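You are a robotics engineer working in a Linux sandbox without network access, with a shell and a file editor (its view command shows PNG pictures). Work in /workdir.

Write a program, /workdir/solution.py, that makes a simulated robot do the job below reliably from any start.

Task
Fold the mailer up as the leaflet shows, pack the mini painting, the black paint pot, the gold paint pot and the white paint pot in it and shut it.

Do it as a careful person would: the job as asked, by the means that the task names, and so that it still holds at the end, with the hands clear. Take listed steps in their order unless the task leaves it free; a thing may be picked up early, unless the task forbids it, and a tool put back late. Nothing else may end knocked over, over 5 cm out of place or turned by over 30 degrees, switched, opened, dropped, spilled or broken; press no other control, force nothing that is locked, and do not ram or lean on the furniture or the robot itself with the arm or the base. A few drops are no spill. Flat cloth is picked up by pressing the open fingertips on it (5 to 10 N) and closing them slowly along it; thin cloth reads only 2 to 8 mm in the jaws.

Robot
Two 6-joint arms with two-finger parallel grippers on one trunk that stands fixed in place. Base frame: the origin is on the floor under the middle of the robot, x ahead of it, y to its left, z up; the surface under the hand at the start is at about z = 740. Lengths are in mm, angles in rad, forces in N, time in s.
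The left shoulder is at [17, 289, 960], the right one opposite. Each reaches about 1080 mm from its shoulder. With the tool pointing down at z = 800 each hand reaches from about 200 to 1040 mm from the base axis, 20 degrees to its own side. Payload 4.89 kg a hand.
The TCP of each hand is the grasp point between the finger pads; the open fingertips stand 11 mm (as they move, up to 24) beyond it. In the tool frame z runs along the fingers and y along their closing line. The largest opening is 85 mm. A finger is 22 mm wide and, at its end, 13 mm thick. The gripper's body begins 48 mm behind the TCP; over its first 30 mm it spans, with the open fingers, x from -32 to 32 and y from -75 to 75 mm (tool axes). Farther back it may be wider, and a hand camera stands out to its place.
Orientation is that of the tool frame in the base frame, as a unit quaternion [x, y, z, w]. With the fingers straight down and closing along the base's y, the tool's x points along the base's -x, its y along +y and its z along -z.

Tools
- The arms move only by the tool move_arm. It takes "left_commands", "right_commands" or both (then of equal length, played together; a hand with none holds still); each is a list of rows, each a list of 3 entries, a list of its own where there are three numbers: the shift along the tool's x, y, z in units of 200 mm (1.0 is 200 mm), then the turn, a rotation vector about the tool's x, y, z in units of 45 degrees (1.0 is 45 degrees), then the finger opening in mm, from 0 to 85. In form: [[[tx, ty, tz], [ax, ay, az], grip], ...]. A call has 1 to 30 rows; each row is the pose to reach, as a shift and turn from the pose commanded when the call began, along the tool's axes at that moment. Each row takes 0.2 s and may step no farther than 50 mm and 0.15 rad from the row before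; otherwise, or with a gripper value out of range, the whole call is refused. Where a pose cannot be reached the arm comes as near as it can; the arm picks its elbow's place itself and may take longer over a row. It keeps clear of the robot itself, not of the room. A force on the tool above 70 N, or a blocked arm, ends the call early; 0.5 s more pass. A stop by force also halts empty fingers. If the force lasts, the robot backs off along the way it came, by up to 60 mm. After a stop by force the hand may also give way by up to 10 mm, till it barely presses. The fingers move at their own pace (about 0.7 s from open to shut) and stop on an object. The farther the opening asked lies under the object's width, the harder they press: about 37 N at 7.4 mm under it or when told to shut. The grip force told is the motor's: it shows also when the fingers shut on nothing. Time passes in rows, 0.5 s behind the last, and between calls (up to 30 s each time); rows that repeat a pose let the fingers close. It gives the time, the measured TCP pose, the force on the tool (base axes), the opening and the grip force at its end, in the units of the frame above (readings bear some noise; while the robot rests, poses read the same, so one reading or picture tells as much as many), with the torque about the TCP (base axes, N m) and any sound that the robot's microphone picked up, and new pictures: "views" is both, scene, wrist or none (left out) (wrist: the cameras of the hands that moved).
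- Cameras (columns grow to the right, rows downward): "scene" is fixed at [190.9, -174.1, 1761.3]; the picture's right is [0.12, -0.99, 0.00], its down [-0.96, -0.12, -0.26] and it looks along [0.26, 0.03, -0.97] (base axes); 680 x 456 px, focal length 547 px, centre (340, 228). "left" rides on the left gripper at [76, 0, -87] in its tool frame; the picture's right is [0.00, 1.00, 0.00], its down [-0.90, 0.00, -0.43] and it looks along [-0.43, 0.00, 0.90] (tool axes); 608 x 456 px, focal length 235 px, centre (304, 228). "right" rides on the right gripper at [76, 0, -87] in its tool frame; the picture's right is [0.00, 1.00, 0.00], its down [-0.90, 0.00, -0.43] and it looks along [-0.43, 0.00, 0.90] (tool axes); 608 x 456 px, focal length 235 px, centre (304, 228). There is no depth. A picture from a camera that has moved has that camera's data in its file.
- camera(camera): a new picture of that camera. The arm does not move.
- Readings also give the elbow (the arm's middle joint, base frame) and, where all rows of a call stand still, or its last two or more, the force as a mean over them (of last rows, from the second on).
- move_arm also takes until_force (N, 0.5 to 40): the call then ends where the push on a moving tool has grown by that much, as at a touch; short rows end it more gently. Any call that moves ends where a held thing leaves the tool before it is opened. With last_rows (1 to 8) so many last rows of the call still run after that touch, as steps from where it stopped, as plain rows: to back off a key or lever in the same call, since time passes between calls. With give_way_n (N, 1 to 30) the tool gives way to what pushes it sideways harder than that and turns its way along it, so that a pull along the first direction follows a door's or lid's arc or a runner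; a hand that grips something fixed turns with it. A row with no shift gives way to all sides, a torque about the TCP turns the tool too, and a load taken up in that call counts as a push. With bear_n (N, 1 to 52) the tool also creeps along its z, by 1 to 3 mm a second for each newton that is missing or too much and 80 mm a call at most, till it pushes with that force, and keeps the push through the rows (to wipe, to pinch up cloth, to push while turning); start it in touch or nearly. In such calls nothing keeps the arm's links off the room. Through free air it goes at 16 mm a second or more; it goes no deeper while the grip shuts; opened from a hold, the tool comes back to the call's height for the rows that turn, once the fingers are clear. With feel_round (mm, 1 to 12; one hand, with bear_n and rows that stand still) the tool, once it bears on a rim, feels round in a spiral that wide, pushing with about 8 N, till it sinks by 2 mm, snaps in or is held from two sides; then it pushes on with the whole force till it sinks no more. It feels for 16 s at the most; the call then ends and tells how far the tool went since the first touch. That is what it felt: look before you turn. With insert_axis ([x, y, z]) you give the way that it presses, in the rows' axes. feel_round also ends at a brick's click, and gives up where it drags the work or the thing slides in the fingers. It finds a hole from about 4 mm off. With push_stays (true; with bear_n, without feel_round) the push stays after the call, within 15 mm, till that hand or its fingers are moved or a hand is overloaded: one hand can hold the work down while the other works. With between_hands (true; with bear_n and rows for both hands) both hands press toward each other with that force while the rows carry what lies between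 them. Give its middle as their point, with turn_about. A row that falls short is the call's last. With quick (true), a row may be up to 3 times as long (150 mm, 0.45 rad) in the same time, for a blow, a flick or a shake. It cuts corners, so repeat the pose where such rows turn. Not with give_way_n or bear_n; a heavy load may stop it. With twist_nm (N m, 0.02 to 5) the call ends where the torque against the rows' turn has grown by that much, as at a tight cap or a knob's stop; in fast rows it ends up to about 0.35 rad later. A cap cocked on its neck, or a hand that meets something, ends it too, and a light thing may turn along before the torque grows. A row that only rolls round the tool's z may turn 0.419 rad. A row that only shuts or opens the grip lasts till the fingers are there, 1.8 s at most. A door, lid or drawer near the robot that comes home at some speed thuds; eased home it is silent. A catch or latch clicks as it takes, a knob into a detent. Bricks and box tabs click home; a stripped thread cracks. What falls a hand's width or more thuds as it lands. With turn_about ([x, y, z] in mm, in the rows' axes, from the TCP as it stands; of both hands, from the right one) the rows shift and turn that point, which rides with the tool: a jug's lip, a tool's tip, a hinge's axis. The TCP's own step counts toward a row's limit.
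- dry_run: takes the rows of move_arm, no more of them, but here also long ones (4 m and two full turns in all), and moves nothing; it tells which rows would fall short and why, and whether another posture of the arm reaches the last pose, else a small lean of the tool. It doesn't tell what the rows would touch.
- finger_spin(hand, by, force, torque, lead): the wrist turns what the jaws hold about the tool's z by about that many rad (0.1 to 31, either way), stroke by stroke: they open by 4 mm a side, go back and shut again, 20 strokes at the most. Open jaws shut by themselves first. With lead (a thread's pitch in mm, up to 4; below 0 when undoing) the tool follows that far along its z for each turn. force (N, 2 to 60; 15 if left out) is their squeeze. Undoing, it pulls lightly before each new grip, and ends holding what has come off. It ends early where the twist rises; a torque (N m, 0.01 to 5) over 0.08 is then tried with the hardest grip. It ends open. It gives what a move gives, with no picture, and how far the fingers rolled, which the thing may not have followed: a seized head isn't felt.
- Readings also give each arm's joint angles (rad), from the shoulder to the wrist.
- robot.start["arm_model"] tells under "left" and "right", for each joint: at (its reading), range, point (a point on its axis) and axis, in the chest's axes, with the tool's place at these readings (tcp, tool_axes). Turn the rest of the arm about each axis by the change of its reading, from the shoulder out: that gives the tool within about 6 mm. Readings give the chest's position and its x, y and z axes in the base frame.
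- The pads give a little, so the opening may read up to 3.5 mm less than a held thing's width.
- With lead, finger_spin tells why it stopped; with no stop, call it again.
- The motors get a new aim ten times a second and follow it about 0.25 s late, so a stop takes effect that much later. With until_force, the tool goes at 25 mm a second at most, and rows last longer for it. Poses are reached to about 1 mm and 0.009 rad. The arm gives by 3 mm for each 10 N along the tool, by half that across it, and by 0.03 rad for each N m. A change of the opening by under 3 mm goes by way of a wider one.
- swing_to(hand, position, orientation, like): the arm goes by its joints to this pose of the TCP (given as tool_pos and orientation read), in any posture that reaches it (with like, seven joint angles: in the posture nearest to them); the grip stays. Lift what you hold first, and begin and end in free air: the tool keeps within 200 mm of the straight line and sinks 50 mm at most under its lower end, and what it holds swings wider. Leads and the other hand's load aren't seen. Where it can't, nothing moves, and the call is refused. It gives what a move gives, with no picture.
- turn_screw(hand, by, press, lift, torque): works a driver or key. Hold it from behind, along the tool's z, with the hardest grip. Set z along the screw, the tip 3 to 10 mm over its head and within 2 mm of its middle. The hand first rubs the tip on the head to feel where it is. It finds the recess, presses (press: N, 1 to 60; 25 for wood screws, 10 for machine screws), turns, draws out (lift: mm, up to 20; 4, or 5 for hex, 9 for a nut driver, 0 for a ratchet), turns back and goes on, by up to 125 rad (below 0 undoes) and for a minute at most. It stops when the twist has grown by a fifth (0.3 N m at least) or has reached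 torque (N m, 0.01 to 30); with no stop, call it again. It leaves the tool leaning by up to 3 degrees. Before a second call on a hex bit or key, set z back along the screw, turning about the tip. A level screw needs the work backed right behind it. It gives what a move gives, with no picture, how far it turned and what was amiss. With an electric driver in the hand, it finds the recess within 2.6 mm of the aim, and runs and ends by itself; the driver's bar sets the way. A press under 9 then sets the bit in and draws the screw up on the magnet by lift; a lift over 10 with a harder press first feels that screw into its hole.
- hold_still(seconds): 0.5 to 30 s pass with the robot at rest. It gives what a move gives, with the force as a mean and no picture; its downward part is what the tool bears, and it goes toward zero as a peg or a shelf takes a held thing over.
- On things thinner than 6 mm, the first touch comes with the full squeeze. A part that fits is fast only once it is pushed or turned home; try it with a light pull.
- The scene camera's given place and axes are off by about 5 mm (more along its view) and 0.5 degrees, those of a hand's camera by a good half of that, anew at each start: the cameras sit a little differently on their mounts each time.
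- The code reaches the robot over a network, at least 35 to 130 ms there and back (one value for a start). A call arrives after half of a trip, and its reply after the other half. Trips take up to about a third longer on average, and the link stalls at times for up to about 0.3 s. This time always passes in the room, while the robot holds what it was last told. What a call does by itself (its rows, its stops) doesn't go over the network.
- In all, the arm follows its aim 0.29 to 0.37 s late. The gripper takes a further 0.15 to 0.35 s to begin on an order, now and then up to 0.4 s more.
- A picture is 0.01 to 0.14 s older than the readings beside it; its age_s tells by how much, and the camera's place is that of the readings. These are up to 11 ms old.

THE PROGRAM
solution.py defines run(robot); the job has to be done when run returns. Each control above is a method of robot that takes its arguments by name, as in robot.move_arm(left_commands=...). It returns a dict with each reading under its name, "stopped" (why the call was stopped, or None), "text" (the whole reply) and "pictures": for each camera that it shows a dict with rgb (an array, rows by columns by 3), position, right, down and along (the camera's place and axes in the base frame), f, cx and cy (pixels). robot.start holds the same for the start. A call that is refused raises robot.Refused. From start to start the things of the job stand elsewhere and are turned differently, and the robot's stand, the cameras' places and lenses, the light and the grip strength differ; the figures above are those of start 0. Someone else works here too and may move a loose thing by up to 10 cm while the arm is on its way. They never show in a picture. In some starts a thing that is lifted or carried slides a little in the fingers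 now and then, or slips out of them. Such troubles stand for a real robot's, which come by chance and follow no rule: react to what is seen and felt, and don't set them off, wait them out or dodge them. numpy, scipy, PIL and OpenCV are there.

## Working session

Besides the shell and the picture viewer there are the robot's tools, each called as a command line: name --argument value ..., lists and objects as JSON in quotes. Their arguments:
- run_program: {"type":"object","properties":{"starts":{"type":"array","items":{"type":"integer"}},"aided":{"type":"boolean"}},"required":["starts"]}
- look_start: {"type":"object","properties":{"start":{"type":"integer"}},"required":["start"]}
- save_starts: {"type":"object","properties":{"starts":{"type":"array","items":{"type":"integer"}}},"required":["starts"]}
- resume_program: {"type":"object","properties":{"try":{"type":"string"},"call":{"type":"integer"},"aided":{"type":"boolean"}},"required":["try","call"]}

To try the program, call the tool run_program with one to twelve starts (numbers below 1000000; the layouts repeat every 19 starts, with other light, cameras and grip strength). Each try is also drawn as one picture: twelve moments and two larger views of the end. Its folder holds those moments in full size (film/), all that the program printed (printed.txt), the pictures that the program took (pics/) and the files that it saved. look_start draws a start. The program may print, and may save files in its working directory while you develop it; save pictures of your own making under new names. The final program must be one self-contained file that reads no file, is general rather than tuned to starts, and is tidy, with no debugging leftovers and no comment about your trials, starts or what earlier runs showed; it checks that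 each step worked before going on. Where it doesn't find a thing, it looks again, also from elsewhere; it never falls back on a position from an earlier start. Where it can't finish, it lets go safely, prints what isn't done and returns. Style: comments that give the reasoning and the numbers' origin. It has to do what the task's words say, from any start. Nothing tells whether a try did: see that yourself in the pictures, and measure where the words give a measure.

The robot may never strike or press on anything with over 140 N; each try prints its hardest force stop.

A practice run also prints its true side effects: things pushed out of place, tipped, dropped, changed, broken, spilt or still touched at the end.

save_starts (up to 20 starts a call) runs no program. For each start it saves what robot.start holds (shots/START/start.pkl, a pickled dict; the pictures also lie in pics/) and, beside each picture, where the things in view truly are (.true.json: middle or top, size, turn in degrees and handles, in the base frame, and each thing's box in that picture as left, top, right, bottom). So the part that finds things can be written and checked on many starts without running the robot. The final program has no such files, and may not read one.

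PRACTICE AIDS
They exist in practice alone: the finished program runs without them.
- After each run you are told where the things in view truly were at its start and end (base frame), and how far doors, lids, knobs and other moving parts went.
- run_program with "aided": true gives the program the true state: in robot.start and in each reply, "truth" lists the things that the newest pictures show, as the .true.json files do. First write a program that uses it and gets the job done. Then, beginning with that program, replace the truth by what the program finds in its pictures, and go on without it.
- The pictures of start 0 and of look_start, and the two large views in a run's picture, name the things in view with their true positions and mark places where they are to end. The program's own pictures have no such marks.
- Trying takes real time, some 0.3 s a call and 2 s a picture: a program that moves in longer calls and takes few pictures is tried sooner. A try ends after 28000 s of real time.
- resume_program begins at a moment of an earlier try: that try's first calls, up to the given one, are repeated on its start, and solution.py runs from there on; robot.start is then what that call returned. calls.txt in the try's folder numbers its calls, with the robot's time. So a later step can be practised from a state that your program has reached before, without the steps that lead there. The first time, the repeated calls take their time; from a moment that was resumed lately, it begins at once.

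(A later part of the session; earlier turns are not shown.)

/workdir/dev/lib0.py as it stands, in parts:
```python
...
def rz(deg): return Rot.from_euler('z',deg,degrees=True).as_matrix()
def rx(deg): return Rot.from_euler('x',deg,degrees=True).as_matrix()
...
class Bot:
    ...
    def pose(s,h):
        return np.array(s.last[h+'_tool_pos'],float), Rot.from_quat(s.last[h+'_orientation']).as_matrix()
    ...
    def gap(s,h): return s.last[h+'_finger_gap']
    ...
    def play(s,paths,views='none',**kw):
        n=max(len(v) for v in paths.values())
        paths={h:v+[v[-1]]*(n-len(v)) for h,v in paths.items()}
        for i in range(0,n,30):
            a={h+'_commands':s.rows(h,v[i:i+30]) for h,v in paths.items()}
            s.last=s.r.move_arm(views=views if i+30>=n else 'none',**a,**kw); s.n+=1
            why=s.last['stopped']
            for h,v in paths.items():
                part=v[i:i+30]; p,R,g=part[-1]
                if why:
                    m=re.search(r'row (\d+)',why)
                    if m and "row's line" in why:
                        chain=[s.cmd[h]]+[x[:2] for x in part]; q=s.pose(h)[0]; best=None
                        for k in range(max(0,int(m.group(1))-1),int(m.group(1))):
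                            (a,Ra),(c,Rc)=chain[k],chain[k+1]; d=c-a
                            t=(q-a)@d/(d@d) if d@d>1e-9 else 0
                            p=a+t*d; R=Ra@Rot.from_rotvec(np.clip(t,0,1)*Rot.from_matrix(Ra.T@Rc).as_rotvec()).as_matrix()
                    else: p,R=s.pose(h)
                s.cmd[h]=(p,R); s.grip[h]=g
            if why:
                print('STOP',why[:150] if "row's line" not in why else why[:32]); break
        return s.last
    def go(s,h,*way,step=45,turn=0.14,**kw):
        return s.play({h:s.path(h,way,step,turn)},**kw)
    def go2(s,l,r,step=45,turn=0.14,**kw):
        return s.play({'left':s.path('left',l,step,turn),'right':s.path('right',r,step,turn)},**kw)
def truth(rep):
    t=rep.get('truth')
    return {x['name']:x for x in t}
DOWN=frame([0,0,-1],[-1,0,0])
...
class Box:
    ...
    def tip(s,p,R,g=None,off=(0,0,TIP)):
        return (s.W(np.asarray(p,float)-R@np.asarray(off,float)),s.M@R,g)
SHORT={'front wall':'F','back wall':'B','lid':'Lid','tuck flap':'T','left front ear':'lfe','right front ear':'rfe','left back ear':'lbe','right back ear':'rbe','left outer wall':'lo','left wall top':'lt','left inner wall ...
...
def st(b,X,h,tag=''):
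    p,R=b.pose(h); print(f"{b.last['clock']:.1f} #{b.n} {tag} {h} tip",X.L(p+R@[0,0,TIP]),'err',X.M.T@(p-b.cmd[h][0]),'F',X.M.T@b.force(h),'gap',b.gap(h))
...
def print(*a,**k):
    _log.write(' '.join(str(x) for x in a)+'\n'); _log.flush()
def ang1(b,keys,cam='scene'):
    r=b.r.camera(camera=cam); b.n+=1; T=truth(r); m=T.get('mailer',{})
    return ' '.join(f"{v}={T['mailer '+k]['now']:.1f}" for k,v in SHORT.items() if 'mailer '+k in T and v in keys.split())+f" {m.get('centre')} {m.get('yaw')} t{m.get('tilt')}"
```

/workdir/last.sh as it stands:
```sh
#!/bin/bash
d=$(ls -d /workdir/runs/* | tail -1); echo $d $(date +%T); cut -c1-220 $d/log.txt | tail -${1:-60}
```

```bash
cd /workdir; python3 - <<'EOF'
s=open('dev/lib0.py').read()
s=s.replace("""            if why:
                print('STOP'""","""            for k in s.last:
                if 'out of reach' in k:
                    h=k.split()[0]; print('REACH',h,s.last[k]); s.cmd[h]=s.pose(h); raise RuntimeError('reach')
            if why:
                print('STOP'""")
s+='''
def tipz(g):
    y=7.5+g/2-13.2
    return np.sqrt(57.5**2-y*y)-44+11
def A(b,keys):
    T=truth(b.last); m=T.get('mailer',{})
    return ' '.join(f"{v}={T['mailer '+k]['now']:.1f}" for k,v in SHORT.items() if 'mailer '+k in T and (keys is None or v in keys.split()))+f" {m.get('centre')} {m.get('yaw')} t{m.get('tilt')}"
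'''
open('dev/lib0.py','w').write(s)
EOF
cat > dev/e2.py <<'EOF'
def run(robot):
    b=Bot(robot)
    m=truth(robot.start)['mailer']; X=Box(m['centre'],m['yaw'])
    Rr=rx(-35)@rz(180)@DOWN; Rl=rz(-90)@DOWN; O=(0,0,11); Wk='right'; Hd='left'
    b.go(Hd,X.tip([10,-20,200],Rr,85,O),X.tip([10,-20,25],Rr,85,O),(None,))
    b.go(Wk,X.tip([-20,-125,150],Rl,0),X.tip([-20,-125,15],Rl,0),(None,))
    b.go(Hd,X.tip([10,-20,-3],Rr,85,O),(None,),step=5); st(b,X,Hd)
    b.go(Wk,X.tip([-20,-122,-1.5],Rl),(None,),step=5); st(b,X,Wk)
    y=-107
    b.go(Wk,X.tip([-20,y,-1.5],Rl),step=3); st(b,X,Wk,str(y))
    Lr=-y-8-51.3
    for a in [6,12,20,30,40]:
        b.go(Wk,X.tip([-20,-51.3-8-Lr*np.cos(np.radians(a)),0.3+(Lr+3)*np.sin(np.radians(a))],Rl),(None,),(None,),step=3); st(b,X,Wk,str(a)+' '+A(b,'F')+str(b.last[Wk+'_mean force']))
    b.go(Wk,X.tip([-20,-135,45],Rl),step=5); print('released',A(b,'F'),ang1(b,'F'))
    m=truth(b.last)['mailer']; X=Box(m['centre'],m['yaw'])
    H=np.array([-30,-51.3,1.4])
    def at(a,g,r=40,side=0):
        R=rx(90-a)@Rl; d=np.array([0,-np.cos(np.radians(a)),np.sin(np.radians(a))]); n=np.array([0,np.sin(np.radians(a)),np.cos(np.radians(a))])
        return X.tip(H+d*r+n*side,R,g,(0,0,23))
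    S=rx(50)@Rl; g=30
    sgn=np.sign((S@[0,1,0])[2]); off=np.array([0,-sgn*(g/2+8),tipz(g)])
    b.go(Wk,X.tip([-30,-125,30],S,g,off),X.tip([-30,-125,1.5],S,g,off),(None,),step=15); st(b,X,Wk)
    b.go(Wk,X.tip([-30,-90,1.5],S,g,off),(None,),step=4); st(b,X,Wk,'scoop '+A(b,'F'))
    b.go(Wk,at(40,g,35,8),step=4); st(b,X,Wk,'pre '+A(b,'F'))
    b.go(Wk,at(40,0,35),(None,),(None,),(None,),step=4); st(b,X,Wk,'grip '+A(b,'F'))
    b.go(Hd,X.tip([10,0,25],Rr,85,O),X.tip([10,250,150],Rr,85,O))
    a0=40
    for a in (60,90,110,130,145):
        b.go(Wk,*[at(t,0,35) for t in np.arange(a0+5,a+1,5)],(None,),(None,),(None,)); st(b,X,Wk,f'{a} '+A(b,'F')+str(X.M.T@b.last[Wk+'_wrist_torque']*1000))
        b.go(Wk,at(a,40,35),(None,),(None,),(None,)); print('  opened',A(b,'F'))
        b.go(Wk,at(a,0,35),(None,),(None,),(None,)); a0=a
    b.go(Wk,at(a,40,35),(None,),(None,),(None,)); print('  opened',A(b,'F'))
    b.go(Wk,at(a,40,100)); print('  away',A(b,'F'))
    b.last=robot.hold_still(seconds=20); print('  20 s',A(b,'F'))
EOF
cat dev/lib0.py dev/e2.py > solution.py
```

```text
(no output)
```

run_program --starts '[15]' --aided true

```text
start 15: the program crashed; ended at 72 s after 34 calls; force stops 0; side effects: mailer is still touched; picture: runs/009_start15/film.png
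truly, at the start (base frame, mm): mailer middle [552.0, 179.0, 741.0], turned 6.0 degrees; mini painting middle [541.0, -166.0, 754.0], turned -79.0 degrees; mailer inside top [551.0, 183.0, 743.0], turned 6.0 degrees; black paint pot middle [470.0, -79.0, 758.0], turned -91.0 degrees; gold paint pot middle [547.0, -69.0, 758.0], turned -82.0 degrees; white paint pot middle [625.0, -60.0, 758.0], turned -73.0 degrees; small goods board middle [555.0, -119.0, 743.0], turned -83.0 degrees; mailer leaflet middle [841.0, -133.0, 873.0], turned -90.0 degrees; mailer right lid wing middle [634.0, 346.0, 741.0], turned to 0.0 degrees (shut 90.0, open 0.0); mailer right back ear middle [653.0, 268.0, 741.0], turned to 0.0 degrees (shut 90.0, open 0.0); mailer lid middle [535.0, 335.0, 741.0], turned to -0.0 degrees (shut 90.0, open 0.0); mailer tuck flap middle [527.0, 408.0, 741.0], turned to -0.0 degrees (shut 90.0, open 0.0); mailer back wall middle [543.0, 258.0, 741.0], turned to -0.0 degrees (shut 90.0, open 0.0); mailer right outer wall middle [670.0, 192.0, 741.0], turned to -0.0 degrees (shut 90.0, open 0.0); mailer right wall top middle [700.0, 195.0, 741.0], turned to -0.0 degrees (shut 90.0, open 0.0); mailer front wall middle [560.0, 101.0, 741.0], turned to 0.0 degrees (shut 90.0, open 0.0)
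truly, at the end (base frame, mm): mailer middle [551.0, 186.0, 741.0], turned 6.0 degrees; mini painting middle [541.0, -166.0, 754.0], turned -79.0 degrees; mailer inside top [551.0, 190.0, 743.0], turned 6.0 degrees; black paint pot middle [470.0, -79.0, 758.0], turned -91.0 degrees; gold paint pot middle [547.0, -69.0, 758.0], turned -82.0 degrees; white paint pot middle [625.0, -60.0, 758.0], turned -73.0 degrees; mailer front wall middle [560.0, 108.0, 742.0], turned to 0.5 degrees (shut 90.0, open 0.0); mailer left outer wall middle [434.0, 173.0, 742.0], turned to 0.2 degrees (shut 90.0, open 0.0); mailer back wall middle [543.0, 265.0, 742.0], turned to 0.0 degrees (shut 90.0, open 0.0); mailer left front ear middle [451.0, 97.0, 742.0], turned to 0.2 degrees (shut 90.0, open 0.0); mailer left back ear middle [434.0, 251.0, 742.0], turned to 0.2 degrees (shut 90.0, open 0.0); mailer left wall top middle [403.0, 170.0, 742.0], turned to -0.0 degrees (shut 90.0, open 0.0); mailer right outer wall middle [669.0, 199.0, 742.0], turned to 0.1 degrees (shut 90.0, open 0.0); mailer left inner wall middle [373.0, 167.0, 742.0], turned to -0.0 degrees (shut 90.0, open 0.0); mailer right front ear middle [669.0, 121.0, 742.0], turned to 0.0 degrees (shut 90.0, open 0.0); mailer tuck flap middle [527.0, 415.0, 742.0], turned to -0.0 degrees (shut 90.0, open 0.0)
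truly, parts that move: mailer right lid wing turns from 90 (shut) to 0 (open) degrees: 0 at the start, 0 to 0 on the way, 0 at the end; mailer right back ear turns from 90 (shut) to 0 (open) degrees: 0 at the start, 0 to 0 on the way, 0 at the end; mailer lid turns from 90 (shut) to 0 (open) degrees: -0 at the start, -0 to -0 on the way, -0 at the end; mailer tuck flap turns from 90 (shut) to 0 (open) degrees: -0 at the start, -0 to -0 on the way, -0 at the end; mailer back wall turns from 90 (shut) to 0 (open) degrees: -0 at the start, -0 to -0 on the way, 0 at the end; mailer right outer wall turns from 90 (shut) to 0 (open) degrees: -0 at the start, -0 to 0.3 on the way, 0.1 at the end; mailer right wall top turns from 90 (shut) to 0 (open) degrees: -0 at the start, -0 to -0 on the way, -0 at the end; mailer front wall turns from 90 (shut) to 0 (open) degrees: 0 at the start, 0 to 0.5 on the way, 0.5 at the end
Traceback (most recent call last):
  File "solution.py", line 127, in run
    b.go(Wk,at(a,40,100)); print('  away',A(b,'F'))
    ~~~~^^^^^^^^^^^^^^^^^
  File "solution.py", line 59, in go
    return s.play({h:s.path(h,way,step,turn)},**kw)
           ~~~~~~^^^^^^^^^^^^^^^^^^^^^^^^^^^^^^^^^^
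  File "solution.py", line 54, in play
    h=k.split()[0]; print('REACH',h,s.last[k]); s.cmd[h]=s.pose(h); raise RuntimeError('reach')
                                                                    ^^^^^^^^^^^^^^^^^^^^^^^^^^^
RuntimeError: reach
```

```bash
/workdir/last.sh
```

```text
/workdir/runs/009_start15 09:37:31
9.4 #3  left tip [ 10.5 -28.8  -2.3] err [ 0.5 -1.3 11.3] F [-1.3  1.2 26.8] gap 85.6
11.2 #4  right tip [ -20.7 -121.9   -0.1] err [-0.7  0.1  1.4] F [-1.  -0.2  1.2] gap 0.2
13.0 #5 -107 right tip [ -19.4 -108.4    2.4] err [ 0.6 -1.4  3.9] F [-0.1 -6.1  9.9] gap 0.2
14.8 #6 6 F=0.0 [552.0, 179.0, 741.0] 6.0 t0[-0.02, 0.15, -0.14] right tip [ -19.2 -106.6    6.3] err [0.8 0.1 0.7] F [-0.5 -0.5  0. ] gap 0.2
16.3 #7 12 F=0.0 [552.0, 179.0, 741.0] 6.0 t0[-0.35, 0.08, -0.07] right tip [ -19.7 -106.4   11.9] err [ 0.3 -0.5  1.1] F [0.1 0.3 0. ] gap 0.2
18.1 #8 20 F=0.0 [552.0, 179.0, 741.0] 6.0 t0[0.09, -0.08, 0.1] right tip [ -19.9 -103.8   18.1] err [0.1 0.2 0.5] F [-0.2  0.   0.3] gap 0.2
20.1 #9 30 F=0.0 [552.0, 179.0, 741.0] 6.0 t0[0.03, 0.04, -0.2] right tip [ -20.3 -101.4   26.6] err [-0.3 -0.8  1. ] F [ 0.2 -1.1 -0.4] gap 0.2
21.9 #10 40 F=0.0 [552.0, 179.0, 741.0] 6.0 t0[-0.1, 0.06, -0.01] right tip [-19.9 -95.9  34. ] err [ 0.1 -0.1  1.1] F [-0.2  0.4 -0.3] gap 0.2
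released F=0.0 [552.0, 179.0, 741.0] 6.0 t0 F=0.0 [552.0, 179.0, 741.0] 6.0 t0
27.4 #13  right tip [ -30.7 -109.5   19.5] err [-0.8  0.5  0.6] F [0.6 0.8 0.6] gap 29.7
30.1 #14 scoop F=0.0 [552.0, 179.0, 741.0] 6.0 t0 right tip [-29.3 -75.6  20.4] err [ 0.6 -0.5  1.5] F [-0.9 -2.3  4.5] gap 29.7
31.6 #15 pre F=0.0 [552.0, 179.0, 741.0] 6.0 t0 right tip [-29.3 -72.2  29.6] err [0.6 0.1 0.3] F [ 0.2 -0.2  0.1] gap 29.7
33.4 #16 grip F=0.0 [552.0, 179.0, 741.0] 6.0 t0 right tip [-30.3 -77.4  23.8] err [-0.4 -0.   0.6] F [-0.1  0.7  0.6] gap 0.0
37.9 #18 60 F=0.5 [551.0, 181.0, 742.0] 6.0 t0[-23.  -27.7  20. ] right tip [-30.2 -68.6  31.8] err [-0.2 -0.4  0.9] F [-0.2  0.1  0.3] gap 0.0
  opened F=0.5 [551.0, 181.0, 742.0] 6.0 t0
44.9 #21 90 F=0.5 [551.0, 181.0, 742.0] 6.0 t0[-15.7  41.9 -20. ] right tip [-28.5 -51.7  36.9] err [ 1.4 -0.4  1.5] F [-0.8 -1.  -0.8] gap 0.0
  opened F=0.5 [551.0, 181.0, 742.0] 6.0 t0
51.5 #24 110 F=0.5 [551.0, 181.0, 742.0] 6.0 t0[-23.  -27.7  10. ] right tip [-29.5 -39.7  33.2] err [ 0.4 -0.  -0.1] F [-0.7  0.3  0. ] gap 0.1
  opened F=0.5 [551.0, 181.0, 742.0] 6.0 t0
58.0 #27 130 F=0.5 [551.0, 181.0, 742.0] 6.0 t0[ -3.1 -29.8 -20. ] right tip [-28.5 -29.8  27.6] err [ 1.4 -0.4  0.2] F [-0.3  0.5  0.1] gap 0.1
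  opened F=0.5 [551.0, 181.0, 742.0] 6.0 t0
64.5 #30 145 F=0.5 [551.0, 181.0, 742.0] 6.0 t0[ 12.   18.8 -10. ] right tip [-30.1 -23.3  22.3] err [-0.1 -0.5  2.2] F [ 0.1 -0.3  0.3] gap 0.1
  opened F=0.5 [552.0, 184.0, 741.0] 6.0 t0
  opened F=0.5 [552.0, 185.0, 741.0] 6.0 t0
REACH right row 1 (row 1: joint 3 at its end (1 is at the shoulder); short by 28.0 mm and 0.0 rad)
```

```bash
cd /workdir; cat > dev/e4.py <<'EOF'
def run(robot):
    b=Bot(robot)
    m=truth(robot.start)['mailer']; X=Box(m['centre'],m['yaw'])
    R0=rz(-90)@DOWN; h='right'
    sg=np.sign((R0@[0,1,0])[1])
    def pose(yA,z,phi,g,gc=None):
        return X.tip([-25,yA+8,z],rx(-phi)@R0,g if gc is None else gc,(0,sg*(g/2+8),tipz(g)))
    def s(t): st(b,X,h,t+' '+A(b,'F B')+f" gf {b.last[h+'_gripper_force']} T {X.M.T@b.last[h+'_wrist_torque']*100}")
    b.go(h,pose(-38,150,0,78),pose(-38,20,0,78),(None,),(None,),views='scene'); s('above')
    b.go(h,pose(-38,-4,-0.5,78),(None,),step=5); s('press')
    b.go(h,pose(-38,-4,-0.5,68,68),(None,),(None,),(None,),(None,)); s('68')
    b.go(h,pose(-38,-4,-0.5,67,64),(None,),(None,),(None,),(None,)); s('64')
    for phi in (4,8,14,20,26,32,40):
        g=b.gap(h)
        b.go(h,pose(-38,-4,phi,g,64 if phi<20 else 60 if phi<32 else 56),(None,),turn=0.04); s(str(phi))
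    robot.camera(camera=h)
    b.go(h,pose(-38,-4,40,g,80),(None,),(None,),(None,)); s('open')
    b.go(h,pose(-38,10,40,80,80),(None,),views='both'); s('open')
EOF
cat dev/lib0.py dev/e4.py > solution.py
```

```text
(no output)
```

run_program --starts '[15]' --aided true

```text
start 15: the program ran to its end; ended at 23 s after 14 calls; force stops 0; side effects: none; picture: runs/010_start15/film.png
truly, at the start (base frame, mm): mailer middle [552.0, 179.0, 741.0], turned 6.0 degrees; mini painting middle [541.0, -166.0, 754.0], turned -79.0 degrees; mailer inside top [551.0, 183.0, 743.0], turned 6.0 degrees; black paint pot middle [470.0, -79.0, 758.0], turned -91.0 degrees; gold paint pot middle [547.0, -69.0, 758.0], turned -82.0 degrees; white paint pot middle [625.0, -60.0, 758.0], turned -73.0 degrees; small goods board middle [555.0, -119.0, 743.0], turned -83.0 degrees; mailer leaflet middle [841.0, -133.0, 873.0], turned -90.0 degrees; mailer right lid wing middle [634.0, 346.0, 741.0], turned to 0.0 degrees (shut 90.0, open 0.0); mailer right back ear middle [653.0, 268.0, 741.0], turned to 0.0 degrees (shut 90.0, open 0.0); mailer lid middle [535.0, 335.0, 741.0], turned to -0.0 degrees (shut 90.0, open 0.0); mailer tuck flap middle [527.0, 408.0, 741.0], turned to -0.0 degrees (shut 90.0, open 0.0); mailer back wall middle [543.0, 258.0, 741.0], turned to -0.0 degrees (shut 90.0, open 0.0); mailer right outer wall middle [670.0, 192.0, 741.0], turned to -0.0 degrees (shut 90.0, open 0.0); mailer right wall top middle [700.0, 195.0, 741.0], turned to -0.0 degrees (shut 90.0, open 0.0); mailer front wall middle [560.0, 101.0, 741.0], turned to 0.0 degrees (shut 90.0, open 0.0)
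truly, at the end (base frame, mm): mailer middle [552.0, 181.0, 741.0], turned 6.0 degrees; mini painting middle [541.0, -166.0, 754.0], turned -79.0 degrees; mailer inside top [551.0, 185.0, 743.0], turned 6.0 degrees; black paint pot middle [470.0, -79.0, 758.0], turned -91.0 degrees; gold paint pot middle [547.0, -69.0, 758.0], turned -82.0 degrees; white paint pot middle [625.0, -60.0, 758.0], turned -73.0 degrees; mailer front wall middle [560.0, 103.0, 742.0], turned to 0.1 degrees (shut 90.0, open 0.0); mailer left front ear middle [450.0, 93.0, 742.0], turned to 0.0 degrees (shut 90.0, open 0.0); mailer left outer wall middle [434.0, 169.0, 742.0], turned to 0.2 degrees (shut 90.0, open 0.0); mailer right front ear middle [669.0, 115.0, 742.0], turned to 0.0 degrees (shut 90.0, open 0.0); mailer left wall top middle [403.0, 166.0, 742.0], turned to -0.0 degrees (shut 90.0, open 0.0); mailer back wall middle [543.0, 260.0, 742.0], turned to 0.0 degrees (shut 90.0, open 0.0); mailer right outer wall middle [669.0, 194.0, 742.0], turned to 0.0 degrees (shut 90.0, open 0.0); mailer left back ear middle [434.0, 247.0, 742.0], turned to 0.0 degrees (shut 90.0, open 0.0); mailer left inner wall middle [373.0, 163.0, 742.0], turned to -0.0 degrees (shut 90.0, open 0.0); mailer right wall top middle [700.0, 197.0, 742.0], turned to 0.0 degrees (shut 90.0, open 0.0)
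truly, parts that move: mailer right lid wing turns from 90 (shut) to 0 (open) degrees: 0 at the start, 0 to 0 on the way, 0 at the end; mailer right back ear turns from 90 (shut) to 0 (open) degrees: 0 at the start, 0 to 0 on the way, 0 at the end; mailer lid turns from 90 (shut) to 0 (open) degrees: -0 at the start, -0 to -0 on the way, -0 at the end; mailer tuck flap turns from 90 (shut) to 0 (open) degrees: -0 at the start, -0 to -0 on the way, -0 at the end; mailer back wall turns from 90 (shut) to 0 (open) degrees: -0 at the start, -0 to -0 on the way, 0 at the end; mailer right outer wall turns from 90 (shut) to 0 (open) degrees: -0 at the start, -0 to -0 on the way, 0 at the end; mailer right wall top turns from 90 (shut) to 0 (open) degrees: -0 at the start, -0 to -0 on the way, 0 at the end; mailer front wall turns from 90 (shut) to 0 (open) degrees: 0 at the start, 0 to 10.6 on the way, 0.1 at the end
```

```bash
/workdir/last.sh
```

```text
/workdir/runs/010_start15 09:39:18
3.2 #1 above F=0.0 B=-0.0 [552.0, 179.0, 741.0] 6.0 t0 gf 0.0 T [-4.1 -0.6 -4. ] right tip [-22.1 -73.7  11.3] err [3.  3.3 1.4] F [ 0.3  0.7 -0.6] gap 78.4
5.2 #2 press F=0.0 B=-0.0 [552.0, 179.0, 741.0] 6.0 t0 gf 3.5 T [36.2  0.2  3. ] right tip [-24.5 -73.9  -9.6] err [0.5 2.7 4.9] F [-0.4  2.   9.5] gap 79.6
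7.0 #3 68 F=0.5 B=0.0 [552.0, 180.0, 741.0] 6.0 t0 gf 6.0 T [33.8  5.5 22. ] right tip [-24.3 -70.7  -6.1] err [0.7 1.  5.2] F [-3.9 -2.4 11.2] gap 70.0
9.2 #4 64 F=0.7 B=0.0 [552.0, 181.0, 741.0] 6.0 t0 gf 8.5 T [33.6  3.5  8. ] right tip [-23.8 -70.7  -5.1] err [1.2 0.3 5.9] F [-1.6 -3.2 11.7] gap 66.2
10.6 #5 4 F=6.3 B=0.0 [552.0, 181.0, 741.0] 6.0 t0 gf 7.7 T [48.6  2.9 -3. ] right tip [-23.6 -71.   -2.2] err [1.3 0.2 5.4] F [-0.9 -4.6 11.5] gap 66.2
12.0 #6 8 F=10.6 B=0.0 [552.0, 181.0, 741.0] 6.0 t0 gf 7.1 T [52.8  4.5  0. ] right tip [-23.5 -70.8   0.5] err [1.5 0.3 5.2] F [-1.9 -1.   9.7] gap 66.2
STOP stopped in row 2 (right hand): the held thing left the tool; the commanded pose is now the measured one
13.0 #7 14 F=0.0 B=0.0 [552.0, 181.0, 741.0] 6.0 t0 gf 0.0 T [7.2 1.3 0. ] right tip [-23.3 -70.    1.5] err [0. 0. 0.] F [-0.2  0.1  4. ] gap 64.0
15.2 #8 20 F=0.0 B=0.0 [552.0, 181.0, 741.0] 6.0 t0 gf 2.9 T [37.4  2.1 -4. ] right tip [-23.4 -66.2   8.8] err [1.6 3.1 4.8] F [-1.9  4.7 10.2] gap 61.5
16.8 #9 26 F=0.1 B=0.0 [552.0, 178.0, 741.0] 6.0 t0 gf 1.3 T [18.1  0.1 -2. ] right tip [-24.5 -65.6  10. ] err [0.5 1.4 1.9] F [-0.4  3.5  6. ] gap 61.5
18.3 #10 32 F=0.1 B=-0.0 [553.0, 176.0, 741.0] 6.0 t0 gf 0.2 T [8.5 4.1 0. ] right tip [-24.8 -65.3  13. ] err [0.1 0.3 1. ] F [0.3 2.2 4.5] gap 57.4
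20.1 #11 40 F=0.1 B=-0.0 [552.0, 176.0, 741.0] 6.0 t0 gf 0.0 T [-1.8  2.2  0. ] right tip [-25.5 -62.1  16.8] err [-0.4 -1.1  0.4] F [-0.5 -1.   2.4] gap 57.4
22.2 #12 open F=0.1 B=0.0 [552.0, 181.0, 741.0] 6.0 t0 gf 0.1 T [ 1.9 -1.2 -2. ] right tip [-25.4 -62.1  16.4] err [-0.3 -1.2  0. ] F [ 1.1 -0.7  2.6] gap 80.7
23.4 #13 open F=0.1 B=0.0 [552.0, 181.0, 741.0] 6.0 t0 gf 0.1 T [-0.9  1.1  0. ] right tip [-26.5 -74.5  32.4] err [-1.4 -0.7 -0.2] F [-0.2  0.6 -0.7] gap 80.0
```

```bash
cd /workdir; cat > dev/e4.py <<'EOF'
def run(robot):
    b=Bot(robot)
    m=truth(robot.start)['mailer']; X=Box(m['centre'],m['yaw'])
    R0=rz(-90)@DOWN; h='right'
    sg=np.sign((R0@[0,1,0])[1])
    def pose(yA,z,phi,g,gc=None):
        return X.tip([-25,yA+8,z],rx(-phi)@R0,g if gc is None else gc,(0,sg*(g/2+8),tipz(g)))
    def s(t): st(b,X,h,t+' '+A(b,'F B')+f" gf {b.last[h+'_gripper_force']} T {X.M.T@b.last[h+'_wrist_torque']*100}")
    b.go(h,pose(-38,150,0,78),pose(-38,20,0,78),(None,),(None,),views='scene'); s('above')
    b.go(h,pose(-38,-10,-0.5,78),(None,),step=5); s('press')
    b.go(h,pose(-38,-10,-0.5,67,59),(None,),(None,),(None,),(None,)); s('59')
    for phi in (5,10,15,20,26,32,40):
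        g=b.gap(h)
        b.go(h,pose(-38,-10,phi,g,59 if phi<20 else 55 if phi<32 else 51),(None,),turn=0.04); s(str(phi))
        if b.last['stopped']: break
    robot.camera(camera=h)
    b.go(h,pose(-38,-10,phi,g,80),(None,),(None,),(None,)); s('open')
    b.go(h,pose(-38,10,phi,80,80),(None,),views='both'); s('open')
EOF
cat dev/lib0.py dev/e4.py > solution.py
```

```text
(no output)
```

run_program --starts '[15]' --aided true

```text
start 15: the program ran to its end; ended at 16 s after 9 calls; force stops 0; side effects: none; picture: runs/011_start15/film.png
truly, at the start (base frame, mm): mailer middle [552.0, 179.0, 741.0], turned 6.0 degrees; mini painting middle [541.0, -166.0, 754.0], turned -79.0 degrees; mailer inside top [551.0, 183.0, 743.0], turned 6.0 degrees; black paint pot middle [470.0, -79.0, 758.0], turned -91.0 degrees; gold paint pot middle [547.0, -69.0, 758.0], turned -82.0 degrees; white paint pot middle [625.0, -60.0, 758.0], turned -73.0 degrees; small goods board middle [555.0, -119.0, 743.0], turned -83.0 degrees; mailer leaflet middle [841.0, -133.0, 873.0], turned -90.0 degrees; mailer right lid wing middle [634.0, 346.0, 741.0], turned to 0.0 degrees (shut 90.0, open 0.0); mailer right back ear middle [653.0, 268.0, 741.0], turned to 0.0 degrees (shut 90.0, open 0.0); mailer lid middle [535.0, 335.0, 741.0], turned to -0.0 degrees (shut 90.0, open 0.0); mailer tuck flap middle [527.0, 408.0, 741.0], turned to -0.0 degrees (shut 90.0, open 0.0); mailer back wall middle [543.0, 258.0, 741.0], turned to -0.0 degrees (shut 90.0, open 0.0); mailer right outer wall middle [670.0, 192.0, 741.0], turned to -0.0 degrees (shut 90.0, open 0.0); mailer right wall top middle [700.0, 195.0, 741.0], turned to -0.0 degrees (shut 90.0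, open 0.0); mailer front wall middle [560.0, 101.0, 741.0], turned to 0.0 degrees (shut 90.0, open 0.0)
truly, at the end (base frame, mm): mailer middle [552.0, 182.0, 742.0], turned 6.0 degrees; mini painting middle [541.0, -166.0, 754.0], turned -79.0 degrees; mailer inside top [552.0, 186.0, 743.0], turned 6.0 degrees; black paint pot middle [470.0, -79.0, 758.0], turned -91.0 degrees; gold paint pot middle [547.0, -69.0, 758.0], turned -82.0 degrees; white paint pot middle [625.0, -60.0, 758.0], turned -73.0 degrees; mailer front wall middle [561.0, 104.0, 742.0], turned to 0.1 degrees (shut 90.0, open 0.0); mailer left front ear middle [452.0, 93.0, 742.0], turned to 0.0 degrees (shut 90.0, open 0.0); mailer left outer wall middle [435.0, 169.0, 742.0], turned to 0.3 degrees (shut 90.0, open 0.0); mailer right front ear middle [670.0, 117.0, 742.0], turned to 0.4 degrees (shut 90.0, open 0.0); mailer left wall top middle [404.0, 165.0, 742.0], turned to -0.1 degrees (shut 90.0, open 0.0); mailer back wall middle [544.0, 261.0, 742.0], turned to 0.0 degrees (shut 90.0, open 0.0); mailer right outer wall middle [670.0, 195.0, 742.0], turned to 0.1 degrees (shut 90.0, open 0.0); mailer left inner wall middle [374.0, 162.0, 742.0], turned to -0.1 degrees (shut 90.0, open 0.0); mailer left back ear middle [435.0, 247.0, 742.0], turned to 0.0 degrees (shut 90.0, open 0.0); mailer right wall top middle [701.0, 198.0, 742.0], turned to -0.1 degrees (shut 90.0, open 0.0)
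truly, parts that move: mailer right lid wing turns from 90 (shut) to 0 (open) degrees: 0 at the start, 0 to 0 on the way, 0 at the end; mailer right back ear turns from 90 (shut) to 0 (open) degrees: 0 at the start, 0 to 0 on the way, 0 at the end; mailer lid turns from 90 (shut) to 0 (open) degrees: -0 at the start, -0 to -0 on the way, -0 at the end; mailer tuck flap turns from 90 (shut) to 0 (open) degrees: -0 at the start, -0 to -0 on the way, -0 at the end; mailer back wall turns from 90 (shut) to 0 (open) degrees: -0 at the start, -0 to 0.1 on the way, 0 at the end; mailer right outer wall turns from 90 (shut) to 0 (open) degrees: -0 at the start, -0 to 0.5 on the way, 0.1 at the end; mailer right wall top turns from 90 (shut) to 0 (open) degrees: -0 at the start, -0.1 to -0 on the way, -0.1 at the end; mailer front wall turns from 90 (shut) to 0 (open) degrees: 0 at the start, 0 to 12.1 on the way, 0.1 at the end
```

```bash
/workdir/last.sh
```

```text
/workdir/runs/011_start15 09:41:14
3.2 #1 above F=0.0 B=-0.0 [552.0, 179.0, 741.0] 6.0 t0 gf 0.0 T [-4.1 -0.6 -4. ] right tip [-22.  -73.9  11.6] err [3.  3.1 1.7] F [ 0.3  0.7 -0.6] gap 78.4
5.6 #2 press F=0.0 B=-0.0 [552.0, 179.0, 741.0] 6.0 t0 gf 9.8 T [10.9  7.9  6. ] right tip [-24.5 -73.6 -10.5] err [ 0.4  3.1 10. ] F [-2.9  2.3 22. ] gap 81.2
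8.1 #3 59 F=0.1 B=0.1 [552.0, 180.0, 741.0] 6.0 t0 gf 22.4 T [53.1  7.5 -3. ] right tip [-23.9 -72.2  -5.3] err [ 0.9 -1.3 11.7] F [ -2.9 -10.4  26. ] gap 65.1
10.4 #4 5 F=6.5 B=0.1 [552.0, 183.0, 741.0] 6.0 t0 gf 18.9 T [72.8 13.5 18. ] right tip [-23.1 -71.3  -1.4] err [ 1.9 -0.9 11.3] F [-1.6 -9.5 24.4] gap 63.0
12.0 #5 10 F=12.1 B=0.1 [552.0, 183.0, 741.0] 6.0 t0 gf 18.0 T [75.1  6.2  2. ] right tip [-22.9 -71.    1.6] err [ 2.  -1.9 10.3] F [  0.4 -11.7  25. ] gap 62.8
STOP stopped in row 4 (right hand): the held thing left the tool; the commanded pose is now the measured one
13.3 #6 15 F=0.1 B=0.1 [553.0, 185.0, 741.0] 6.0 t0 gf 0.3 T [4.4 3.6 0. ] right tip [-22.8 -65.8   1.5] err [0. 0. 0.] F [ 0.7 -0.4  0.5] gap 73.7
15.0 #7 open F=0.1 B=0.0 [553.0, 183.0, 741.0] 6.0 t0 gf 2.9 T [23.1 -0.4 -3. ] right tip [-23.2 -68.2  -1.4] err [1.7 1.2 3.8] F [1.3 2.6 5.5] gap 81.6
16.2 #8 open F=0.1 B=0.0 [552.0, 182.0, 742.0] 6.0 t0 gf 0.0 T [ 0.8 -2.1  1. ] right tip [-24.  -77.8  11. ] err [ 0.9  1.5 -1. ] F [ 0.7  0.  -0.9] gap 80.4
```

```bash
cd /workdir; cat > dev/e2.py <<'EOF'
def run(robot):
    b=Bot(robot)
    m=truth(robot.start)['mailer']; X=Box(m['centre'],m['yaw'])
    Rr=rx(-35)@rz(180)@DOWN; R0=DOWN; Rl=rz(-90)@DOWN; O=(0,0,11); Wk='right'; Hd='left'
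    b.go(Hd,X.tip([-10,-20,200],Rr,85,O),X.tip([-10,-20,25],Rr,85,O),(None,))
    b.go(Wk,X.tip([-25,-125,150],R0,0),X.tip([-25,-125,15],R0,0),(None,),views='scene')
    b.go(Hd,X.tip([-10,-20,-3],Rr,85,O),(None,),step=5); st(b,X,Hd)
    b.go(Wk,X.tip([-25,-122,-1.],R0),(None,),step=5); st(b,X,Wk)
    y=-111
    b.go(Wk,X.tip([-25,y,-1.],R0),step=3); st(b,X,Wk,str(y))
    Lr=-y-11-51.3
    for a in [5,10,15,20,25,30,35,40]:
        b.go(Wk,X.tip([-25,-51.3-11-Lr*np.cos(np.radians(a)),0.3+(Lr)*np.sin(np.radians(a))],R0),(None,),(None,),step=3); st(b,X,Wk,str(a)+' '+A(b,'F')+str(X.M.T@b.last[Wk+'_mean force']))
    b.go(Wk,X.tip([-25,-135,45],R0),step=5); print('released',A(b,'F'))
    if truth(b.last)['mailer front wall']['now']<6: return
    m=truth(b.last)['mailer']; X=Box(m['centre'],m['yaw'])
    H=np.array([-30,-51.3,1.4])
    def at(a,g,r=40,side=0):
        R=rx(90-a)@Rl; d=np.array([0,-np.cos(np.radians(a)),np.sin(np.radians(a))]); n=np.array([0,np.sin(np.radians(a)),np.cos(np.radians(a))])
        return X.tip(H+d*r+n*side,R,g,(0,0,23))
    S=rx(50)@Rl; g=30
    sgn=np.sign((S@[0,1,0])[2]); off=np.array([0,-sgn*(g/2+8),tipz(g)])
    b.go(Wk,X.tip([-30,-125,30],S,g,off),X.tip([-30,-125,0.5],S,g,off),(None,),step=15); st(b,X,Wk)
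    b.go(Wk,X.tip([-30,-90,0.5],S,g,off),(None,),step=4); st(b,X,Wk,'scoop '+A(b,'F'))
    b.go(Wk,at(40,g,35,8),step=4); st(b,X,Wk,'pre '+A(b,'F'))
    b.go(Wk,at(40,0,35),(None,),(None,),(None,),step=4); st(b,X,Wk,'grip '+A(b,'F'))
    if b.gap(Wk)<0.5: return
    b.go(Hd,X.tip([10,0,25],Rr,85,O),X.tip([10,250,150],Rr,85,O))
    a0=40
    for a in (60,90,110,130,140):
        b.go(Wk,*[at(t,0,35) for t in np.arange(a0+5,a+1,5)],(None,),(None,),(None,)); st(b,X,Wk,f'{a} '+A(b,'F')+str(X.M.T@b.last[Wk+'_wrist_torque']*100))
        b.go(Wk,at(a,50,35),(None,),(None,),(None,)); print('  opened',A(b,'F'))
        b.go(Wk,at(a,0,35),(None,),(None,),(None,)); a0=a
    b.go(Wk,at(a,50,35),(None,),(None,),(None,)); print('  opened',A(b,'F'))
    b.go(Wk,at(110,50,45),at(110,50,100),step=10); print('  away',A(b,'F'))
    b.last=robot.hold_still(seconds=20); print('  20 s',A(b,'F'))
EOF
cat dev/lib0.py dev/e2.py > solution.py
```

```text
(no output)
```

run_program --starts '[15]' --aided true

```text
start 15: the program ran to its end; ended at 104 s after 37 calls; force stops 0; side effects: none; picture: runs/012_start15/film.png
truly, at the start (base frame, mm): mailer middle [552.0, 179.0, 741.0], turned 6.0 degrees; mini painting middle [541.0, -166.0, 754.0], turned -79.0 degrees; mailer inside top [551.0, 183.0, 743.0], turned 6.0 degrees; black paint pot middle [470.0, -79.0, 758.0], turned -91.0 degrees; gold paint pot middle [547.0, -69.0, 758.0], turned -82.0 degrees; white paint pot middle [625.0, -60.0, 758.0], turned -73.0 degrees; small goods board middle [555.0, -119.0, 743.0], turned -83.0 degrees; mailer leaflet middle [841.0, -133.0, 873.0], turned -90.0 degrees; mailer right lid wing middle [634.0, 346.0, 741.0], turned to 0.0 degrees (shut 90.0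, open 0.0); mailer right back ear middle [653.0, 268.0, 741.0], turned to 0.0 degrees (shut 90.0, open 0.0); mailer lid middle [535.0, 335.0, 741.0], turned to -0.0 degrees (shut 90.0, open 0.0); mailer tuck flap middle [527.0, 408.0, 741.0], turned to -0.0 degrees (shut 90.0, open 0.0); mailer back wall middle [543.0, 258.0, 741.0], turned to -0.0 degrees (shut 90.0, open 0.0); mailer right outer wall middle [670.0, 192.0, 741.0], turned to -0.0 degrees (shut 90.0, open 0.0); mailer right wall top middle [700.0, 195.0, 741.0], turned to -0.0 degrees (shut 90.0, open 0.0); mailer front wall middle [560.0, 101.0, 741.0], turned to 0.0 degrees (shut 90.0, open 0.0)
truly, at the end (base frame, mm): mailer middle [549.0, 210.0, 742.0], turned 6.0 degrees; mini painting middle [541.0, -166.0, 754.0], turned -79.0 degrees; mailer inside top [549.0, 214.0, 743.0], turned 6.0 degrees; black paint pot middle [470.0, -79.0, 758.0], turned -91.0 degrees; gold paint pot middle [547.0, -69.0, 758.0], turned -82.0 degrees; white paint pot middle [625.0, -60.0, 758.0], turned -73.0 degrees; mailer front wall middle [556.0, 135.0, 754.0], turned to 26.9 degrees (shut 90.0, open 0.0); mailer left front ear middle [447.0, 125.0, 753.0], turned to 0.0 degrees (shut 90.0, open 0.0); mailer left outer wall middle [431.0, 199.0, 742.0], turned to 0.3 degrees (shut 90.0, open 0.0); mailer tuck flap middle [527.0, 439.0, 742.0], turned to 0.0 degrees (shut 90.0, open 0.0); mailer back wall middle [541.0, 289.0, 742.0], turned to -0.0 degrees (shut 90.0, open 0.0); mailer left wall top middle [400.0, 196.0, 742.0], turned to -0.0 degrees (shut 90.0, open 0.0); mailer lid middle [534.0, 366.0, 742.0], turned to 0.2 degrees (shut 90.0, open 0.0); mailer right front ear middle [666.0, 147.0, 753.0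], turned to 0.0 degrees (shut 90.0, open 0.0); mailer left back ear middle [432.0, 277.0, 742.0], turned to 0.2 degrees (shut 90.0, open 0.0); mailer right outer wall middle [667.0, 222.0, 742.0], turned to 0.0 degrees (shut 90.0, open 0.0)
truly, parts that move: mailer right lid wing turns from 90 (shut) to 0 (open) degrees: 0 at the start, 0 to 0 on the way, 0 at the end; mailer right back ear turns from 90 (shut) to 0 (open) degrees: 0 at the start, 0 to 0 on the way, 0 at the end; mailer lid turns from 90 (shut) to 0 (open) degrees: -0 at the start, -0 to 0.6 on the way, 0.2 at the end; mailer tuck flap turns from 90 (shut) to 0 (open) degrees: -0 at the start, -0 to -0 on the way, 0 at the end; mailer back wall turns from 90 (shut) to 0 (open) degrees: -0 at the start, -0 to 0.7 on the way, -0 at the end; mailer right outer wall turns from 90 (shut) to 0 (open) degrees: -0 at the start, -0 to 0.1 on the way, 0 at the end; mailer right wall top turns from 90 (shut) to 0 (open) degrees: -0 at the start, -0 to -0 on the way, -0 at the end; mailer front wall turns from 90 (shut) to 0 (open) degrees: 0 at the start, 0 to 57.2 on the way, 26.9 at the end
```

```bash
/workdir/last.sh
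```

```text
/workdir/runs/012_start15 09:45:50
10.6 #3  left tip [ -9.6 -28.9  -2.3] err [ 0.4 -1.3 11.3] F [-1.9 -1.4 28.3] gap 85.6
13.3 #4  right tip [ -25.4 -121.9   -0.2] err [-0.4 -0.   0.8] F [ 0.4 -1.   0.8] gap 0.2
14.9 #5 -111 right tip [ -24.6 -116.9   -0.1] err [ 0.5 -5.6  0.9] F [ -2.2 -16.5   7.6] gap 0.2
16.5 #6 5 F=3.2 [552.0, 180.0, 741.0] 6.0 t0[ -1.9 -13.9  -0.5] right tip [ -24.2 -116.5    3. ] err [ 0.9 -5.4 -1.5] F [ -1.1 -13.3  -0.7] gap 0.2
18.1 #7 10 F=7.4 [552.0, 180.0, 741.0] 6.0 t0[ -1.3 -12.   -1.3] right tip [ -24.3 -116.     7. ] err [ 0.8 -5.4 -1.8] F [ -1.6 -12.3  -2.3] gap 0.2
19.9 #8 15 F=11.7 [552.0, 180.0, 741.0] 6.0 t0[  1.3 -16.3  -0.5] right tip [ -24.3 -114.7   11. ] err [ 0.7 -4.9 -1.9] F [  2.1 -17.2  -1.3] gap 0.2
21.5 #9 20 F=16.5 [552.0, 181.0, 741.0] 6.0 t0[ -1.  -17.1  -0.3] right tip [ -24.2 -113.4   15.5] err [ 0.9 -4.9 -1.5] F [ -1.3 -17.7  -0.5] gap 0.2
23.1 #10 25 F=22.1 [552.0, 181.0, 741.0] 6.0 t0[  0.  -17.    1.5] right tip [ -24.4 -111.5   20.7] err [ 0.5 -4.7 -0.2] F [  0.1 -16.5   1.3] gap 0.2
24.7 #11 30 F=26.3 [552.0, 181.0, 741.0] 6.0 t0[  1.2 -17.4   2.8] right tip [ -24.6 -110.1   24.2] err [ 0.4 -5.3 -0.4] F [  1.5 -16.1   2.8] gap 0.2
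26.2 #12 35 F=31.4 [552.0, 181.0, 741.0] 6.0 t0[ -1.7 -18.4   5.4] right tip [ -24.3 -107.7   28.7] err [ 0.7 -5.2  0.5] F [ -2.5 -17.7   4.9] gap 0.2
27.8 #13 40 F=37.0 [552.0, 181.0, 741.0] 6.0 t0[  0.2 -15.4   5.7] right tip [ -24.4 -104.6   33. ] err [ 0.6 -4.7  1.4] F [  0.7 -15.3   6.1] gap 0.2
released F=13.9 [552.0, 181.0, 741.0] 6.0 t0
34.2 #15  right tip [ -30.3 -110.2   18.8] err [-0.3 -0.2  0.7] F [ 0.3 -0.1  1. ] gap 30.1
37.0 #16 scoop F=23.5 [552.0, 181.0, 741.0] 6.0 t0 right tip [-29.5 -74.6  18.9] err [0.5 0.4 0.9] F [ 0.6 -3.2  0.8] gap 30.2
38.4 #17 pre F=33.2 [552.0, 181.0, 741.0] 6.0 t0 right tip [-29.7 -71.5  28.2] err [ 0.3  0.7 -1.2] F [ 0.4 -0.1 -3.1] gap 30.2
40.2 #18 grip F=39.4 [552.0, 181.0, 741.0] 6.0 t0 right tip [-29.1 -78.   23.2] err [ 1.  -0.8 -0.2] F [ 0.2 -3.7  0.6] gap 2.6
44.8 #20 60 F=57.2 [552.0, 183.0, 742.0] 6.0 t1[29.3 -8.1  0. ] right tip [-28.9 -67.9  31.9] err [1.2 0.2 1. ] F [0.2 0.4 0.7] gap 3.1
  opened F=27.0 [550.0, 205.0, 742.0] 6.0 t0
51.9 #23 90 F=27.0 [550.0, 206.0, 742.0] 6.0 t0[ 0.2  2.  -2. ] right tip [-29.1 -51.4  34.6] err [ 1.  -0.2 -0.8] F [-0.2  0.4  0.1] gap 0.0
  opened F=27.0 [550.0, 206.0, 742.0] 6.0 t0
58.9 #26 110 F=27.0 [550.0, 206.0, 742.0] 6.0 t0[1.2 1.9 0. ] right tip [-28.8 -40.5  32.9] err [ 1.2 -0.9 -0.4] F [0.1 0.4 0.4] gap 0.0
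  opened F=27.0 [550.0, 206.0, 742.0] 6.0 t0
65.9 #29 130 F=27.0 [550.0, 206.0, 742.0] 6.0 t0[ 0.9 -1.1  3. ] right tip [-30.1 -29.2  26.7] err [-0.   0.2 -0.7] F [-0.4 -0.4 -0.7] gap 0.1
  opened F=27.0 [550.0, 206.0, 742.0] 6.0 t0
72.1 #32 140 F=27.0 [550.0, 206.0, 742.0] 6.0 t0[2.6 5.8 0. ] right tip [-28.9 -25.1  22.2] err [ 1.1  0.1 -1. ] F [ 0.3 -0.1  0.4] gap 0.1
  opened F=26.9 [549.0, 209.0, 741.0] 6.0 t0
  opened F=26.9 [549.0, 211.0, 741.0] 6.0 t0
  away F=26.9 [549.0, 210.0, 742.0] 6.0 t0
  20 s F=26.9 [549.0, 210.0, 742.0] 6.0 t0
```

```bash
cd /workdir; cat > dev/e5.py <<'EOF'
def cs(a): return np.cos(np.radians(a)),np.sin(np.radians(a))
def run(robot):
    b=Bot(robot)
    m=truth(robot.start)['mailer']; X=Box(m['centre'],m['yaw'])
    Rr=rx(-40)@rz(180)@DOWN; R0=DOWN; O=(0,0,11); Wk='right'; Hd='left'
    b.go2([X.tip([-10,18,200],Rr,85,O),X.tip([-10,18,25],Rr,85,O),(None,)],[X.tip([-25,-125,150],R0,0),X.tip([-25,-125,15],R0,0),(None,)],views='scene')
    b.go2([X.tip([-10,18,-5],Rr,85,O),(None,)],[X.tip([-25,-122,-1.],R0),(None,)],step=8); st(b,X,Hd)
    f=lambda u,z:X.tip([-25,-51.3-u-11,z],R0)
    def s(t): st(b,X,Wk,t+' '+A(b,'F'))
    b.go(Wk,f(50,-1),*[f(50*cs(a)[0],0.3+52*cs(a)[1]) for a in range(5,41,5)],step=6); s('40')
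    b.go(Wk,f(55,15),f(58,3),step=10); s('rel')
    b.go(Wk,*[f(50*cs(a)[0]+1.4*cs(a)[1],max(3,54*cs(a)[1]-10)) for a in range(14,91,6)],f(1.4,42),(None,),step=8); s('90')
    print(X.M.T@b.last[Wk+'_wrist_force'])
    arc=lambda a,r=42:f(r*cs(a)[0]+1.4*cs(a)[1],1.4+r*cs(a)[1]-1.4*cs(a)[0])
    b.go(Wk,f(50,30),step=15); s('rel')
    for top in (110,130,145,160,172):
        b.go(Wk,f(10,42),*[arc(a) for a in np.linspace(90,top,int((top-90)/10)+2)],(None,),(None,),step=15); s(str(top)+str(X.M.T@b.last[Wk+'_mean force']))
        b.go(Wk,*[arc(a) for a in np.linspace(top,90,4)],f(35,42),step=20); s('rel')
    robot.camera(camera='scene');robot.camera(camera=Wk)
EOF
cat dev/lib0.py dev/e5.py > solution.py
```

```text
(no output)
```

run_program --starts '[15]' --aided true

```text
start 15: the program ran to its end; ended at 43 s after 18 calls; force stops 0; side effects: mailer is still touched; picture: runs/013_start15/film.png
truly, at the start (base frame, mm): mailer middle [552.0, 179.0, 741.0], turned 6.0 degrees; mini painting middle [541.0, -166.0, 754.0], turned -79.0 degrees; mailer inside top [551.0, 183.0, 743.0], turned 6.0 degrees; black paint pot middle [470.0, -79.0, 758.0], turned -91.0 degrees; gold paint pot middle [547.0, -69.0, 758.0], turned -82.0 degrees; white paint pot middle [625.0, -60.0, 758.0], turned -73.0 degrees; small goods board middle [555.0, -119.0, 743.0], turned -83.0 degrees; mailer leaflet middle [841.0, -133.0, 873.0], turned -90.0 degrees; mailer right lid wing middle [634.0, 346.0, 741.0], turned to 0.0 degrees (shut 90.0, open 0.0); mailer right back ear middle [653.0, 268.0, 741.0], turned to 0.0 degrees (shut 90.0, open 0.0); mailer lid middle [535.0, 335.0, 741.0], turned to -0.0 degrees (shut 90.0, open 0.0); mailer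 tuck flap middle [527.0, 408.0, 741.0], turned to -0.0 degrees (shut 90.0, open 0.0); mailer back wall middle [543.0, 258.0, 741.0], turned to -0.0 degrees (shut 90.0, open 0.0); mailer right outer wall middle [670.0, 192.0, 741.0], turned to -0.0 degrees (shut 90.0, open 0.0); mailer right wall top middle [700.0, 195.0, 741.0], turned to -0.0 degrees (shut 90.0, open 0.0); mailer front wall middle [560.0, 101.0, 741.0], turned to 0.0 degrees (shut 90.0, open 0.0)
truly, at the end (base frame, mm): mailer middle [552.0, 180.0, 741.0], turned 6.0 degrees; mini painting middle [541.0, -166.0, 754.0], turned -79.0 degrees; mailer inside top [552.0, 184.0, 743.0], turned 6.0 degrees; black paint pot middle [470.0, -79.0, 758.0], turned -91.0 degrees; gold paint pot middle [547.0, -69.0, 758.0], turned -82.0 degrees; white paint pot middle [625.0, -60.0, 758.0], turned -73.0 degrees; mailer back wall middle [544.0, 259.0, 741.0], turned to 0.1 degrees (shut 90.0, open 0.0); mailer front wall middle [558.0, 128.0, 769.0], turned to 88.2 degrees (shut 90.0, open 0.0); mailer left front ear middle [455.0, 103.0, 767.0], turned to -37.3 degrees (shut 90.0, open 0.0); mailer left outer wall middle [434.0, 167.0, 742.0], turned to 0.1 degrees (shut 90.0, open 0.0); mailer left back ear middle [435.0, 245.0, 742.0], turned to 0.1 degrees (shut 90.0, open 0.0); mailer right outer wall middle [670.0, 193.0, 742.0], turned to 0.0 degrees (shut 90.0, open 0.0); mailer right back ear middle [653.0, 269.0, 742.0], turned to 0.0 degrees (shut 90.0, open 0.0); mailer lid middle [536.0, 335.0, 742.0], turned to -0.0 degrees (shut 90.0, open 0.0); mailer right front ear middle [664.0, 126.0, 767.0], turned to -37.3 degrees (shut 90.0, open 0.0); mailer left wall top middle [404.0, 164.0, 742.0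], turned to -0.0 degrees (shut 90.0, open 0.0)
truly, parts that move: mailer right lid wing turns from 90 (shut) to 0 (open) degrees: 0 at the start, 0 to 0 on the way, 0 at the end; mailer right back ear turns from 90 (shut) to 0 (open) degrees: 0 at the start, 0 to 0 on the way, 0 at the end; mailer lid turns from 90 (shut) to 0 (open) degrees: -0 at the start, -0 to -0 on the way, -0 at the end; mailer tuck flap turns from 90 (shut) to 0 (open) degrees: -0 at the start, -0 to -0 on the way, -0 at the end; mailer back wall turns from 90 (shut) to 0 (open) degrees: -0 at the start, -0 to 0.1 on the way, 0.1 at the end; mailer right outer wall turns from 90 (shut) to 0 (open) degrees: -0 at the start, -0 to -0 on the way, 0 at the end; mailer right wall top turns from 90 (shut) to 0 (open) degrees: -0 at the start, -0 to -0 on the way, -0 at the end; mailer front wall turns from 90 (shut) to 0 (open) degrees: 0 at the start, 0 to 160.8 on the way, 88.2 at the end
```

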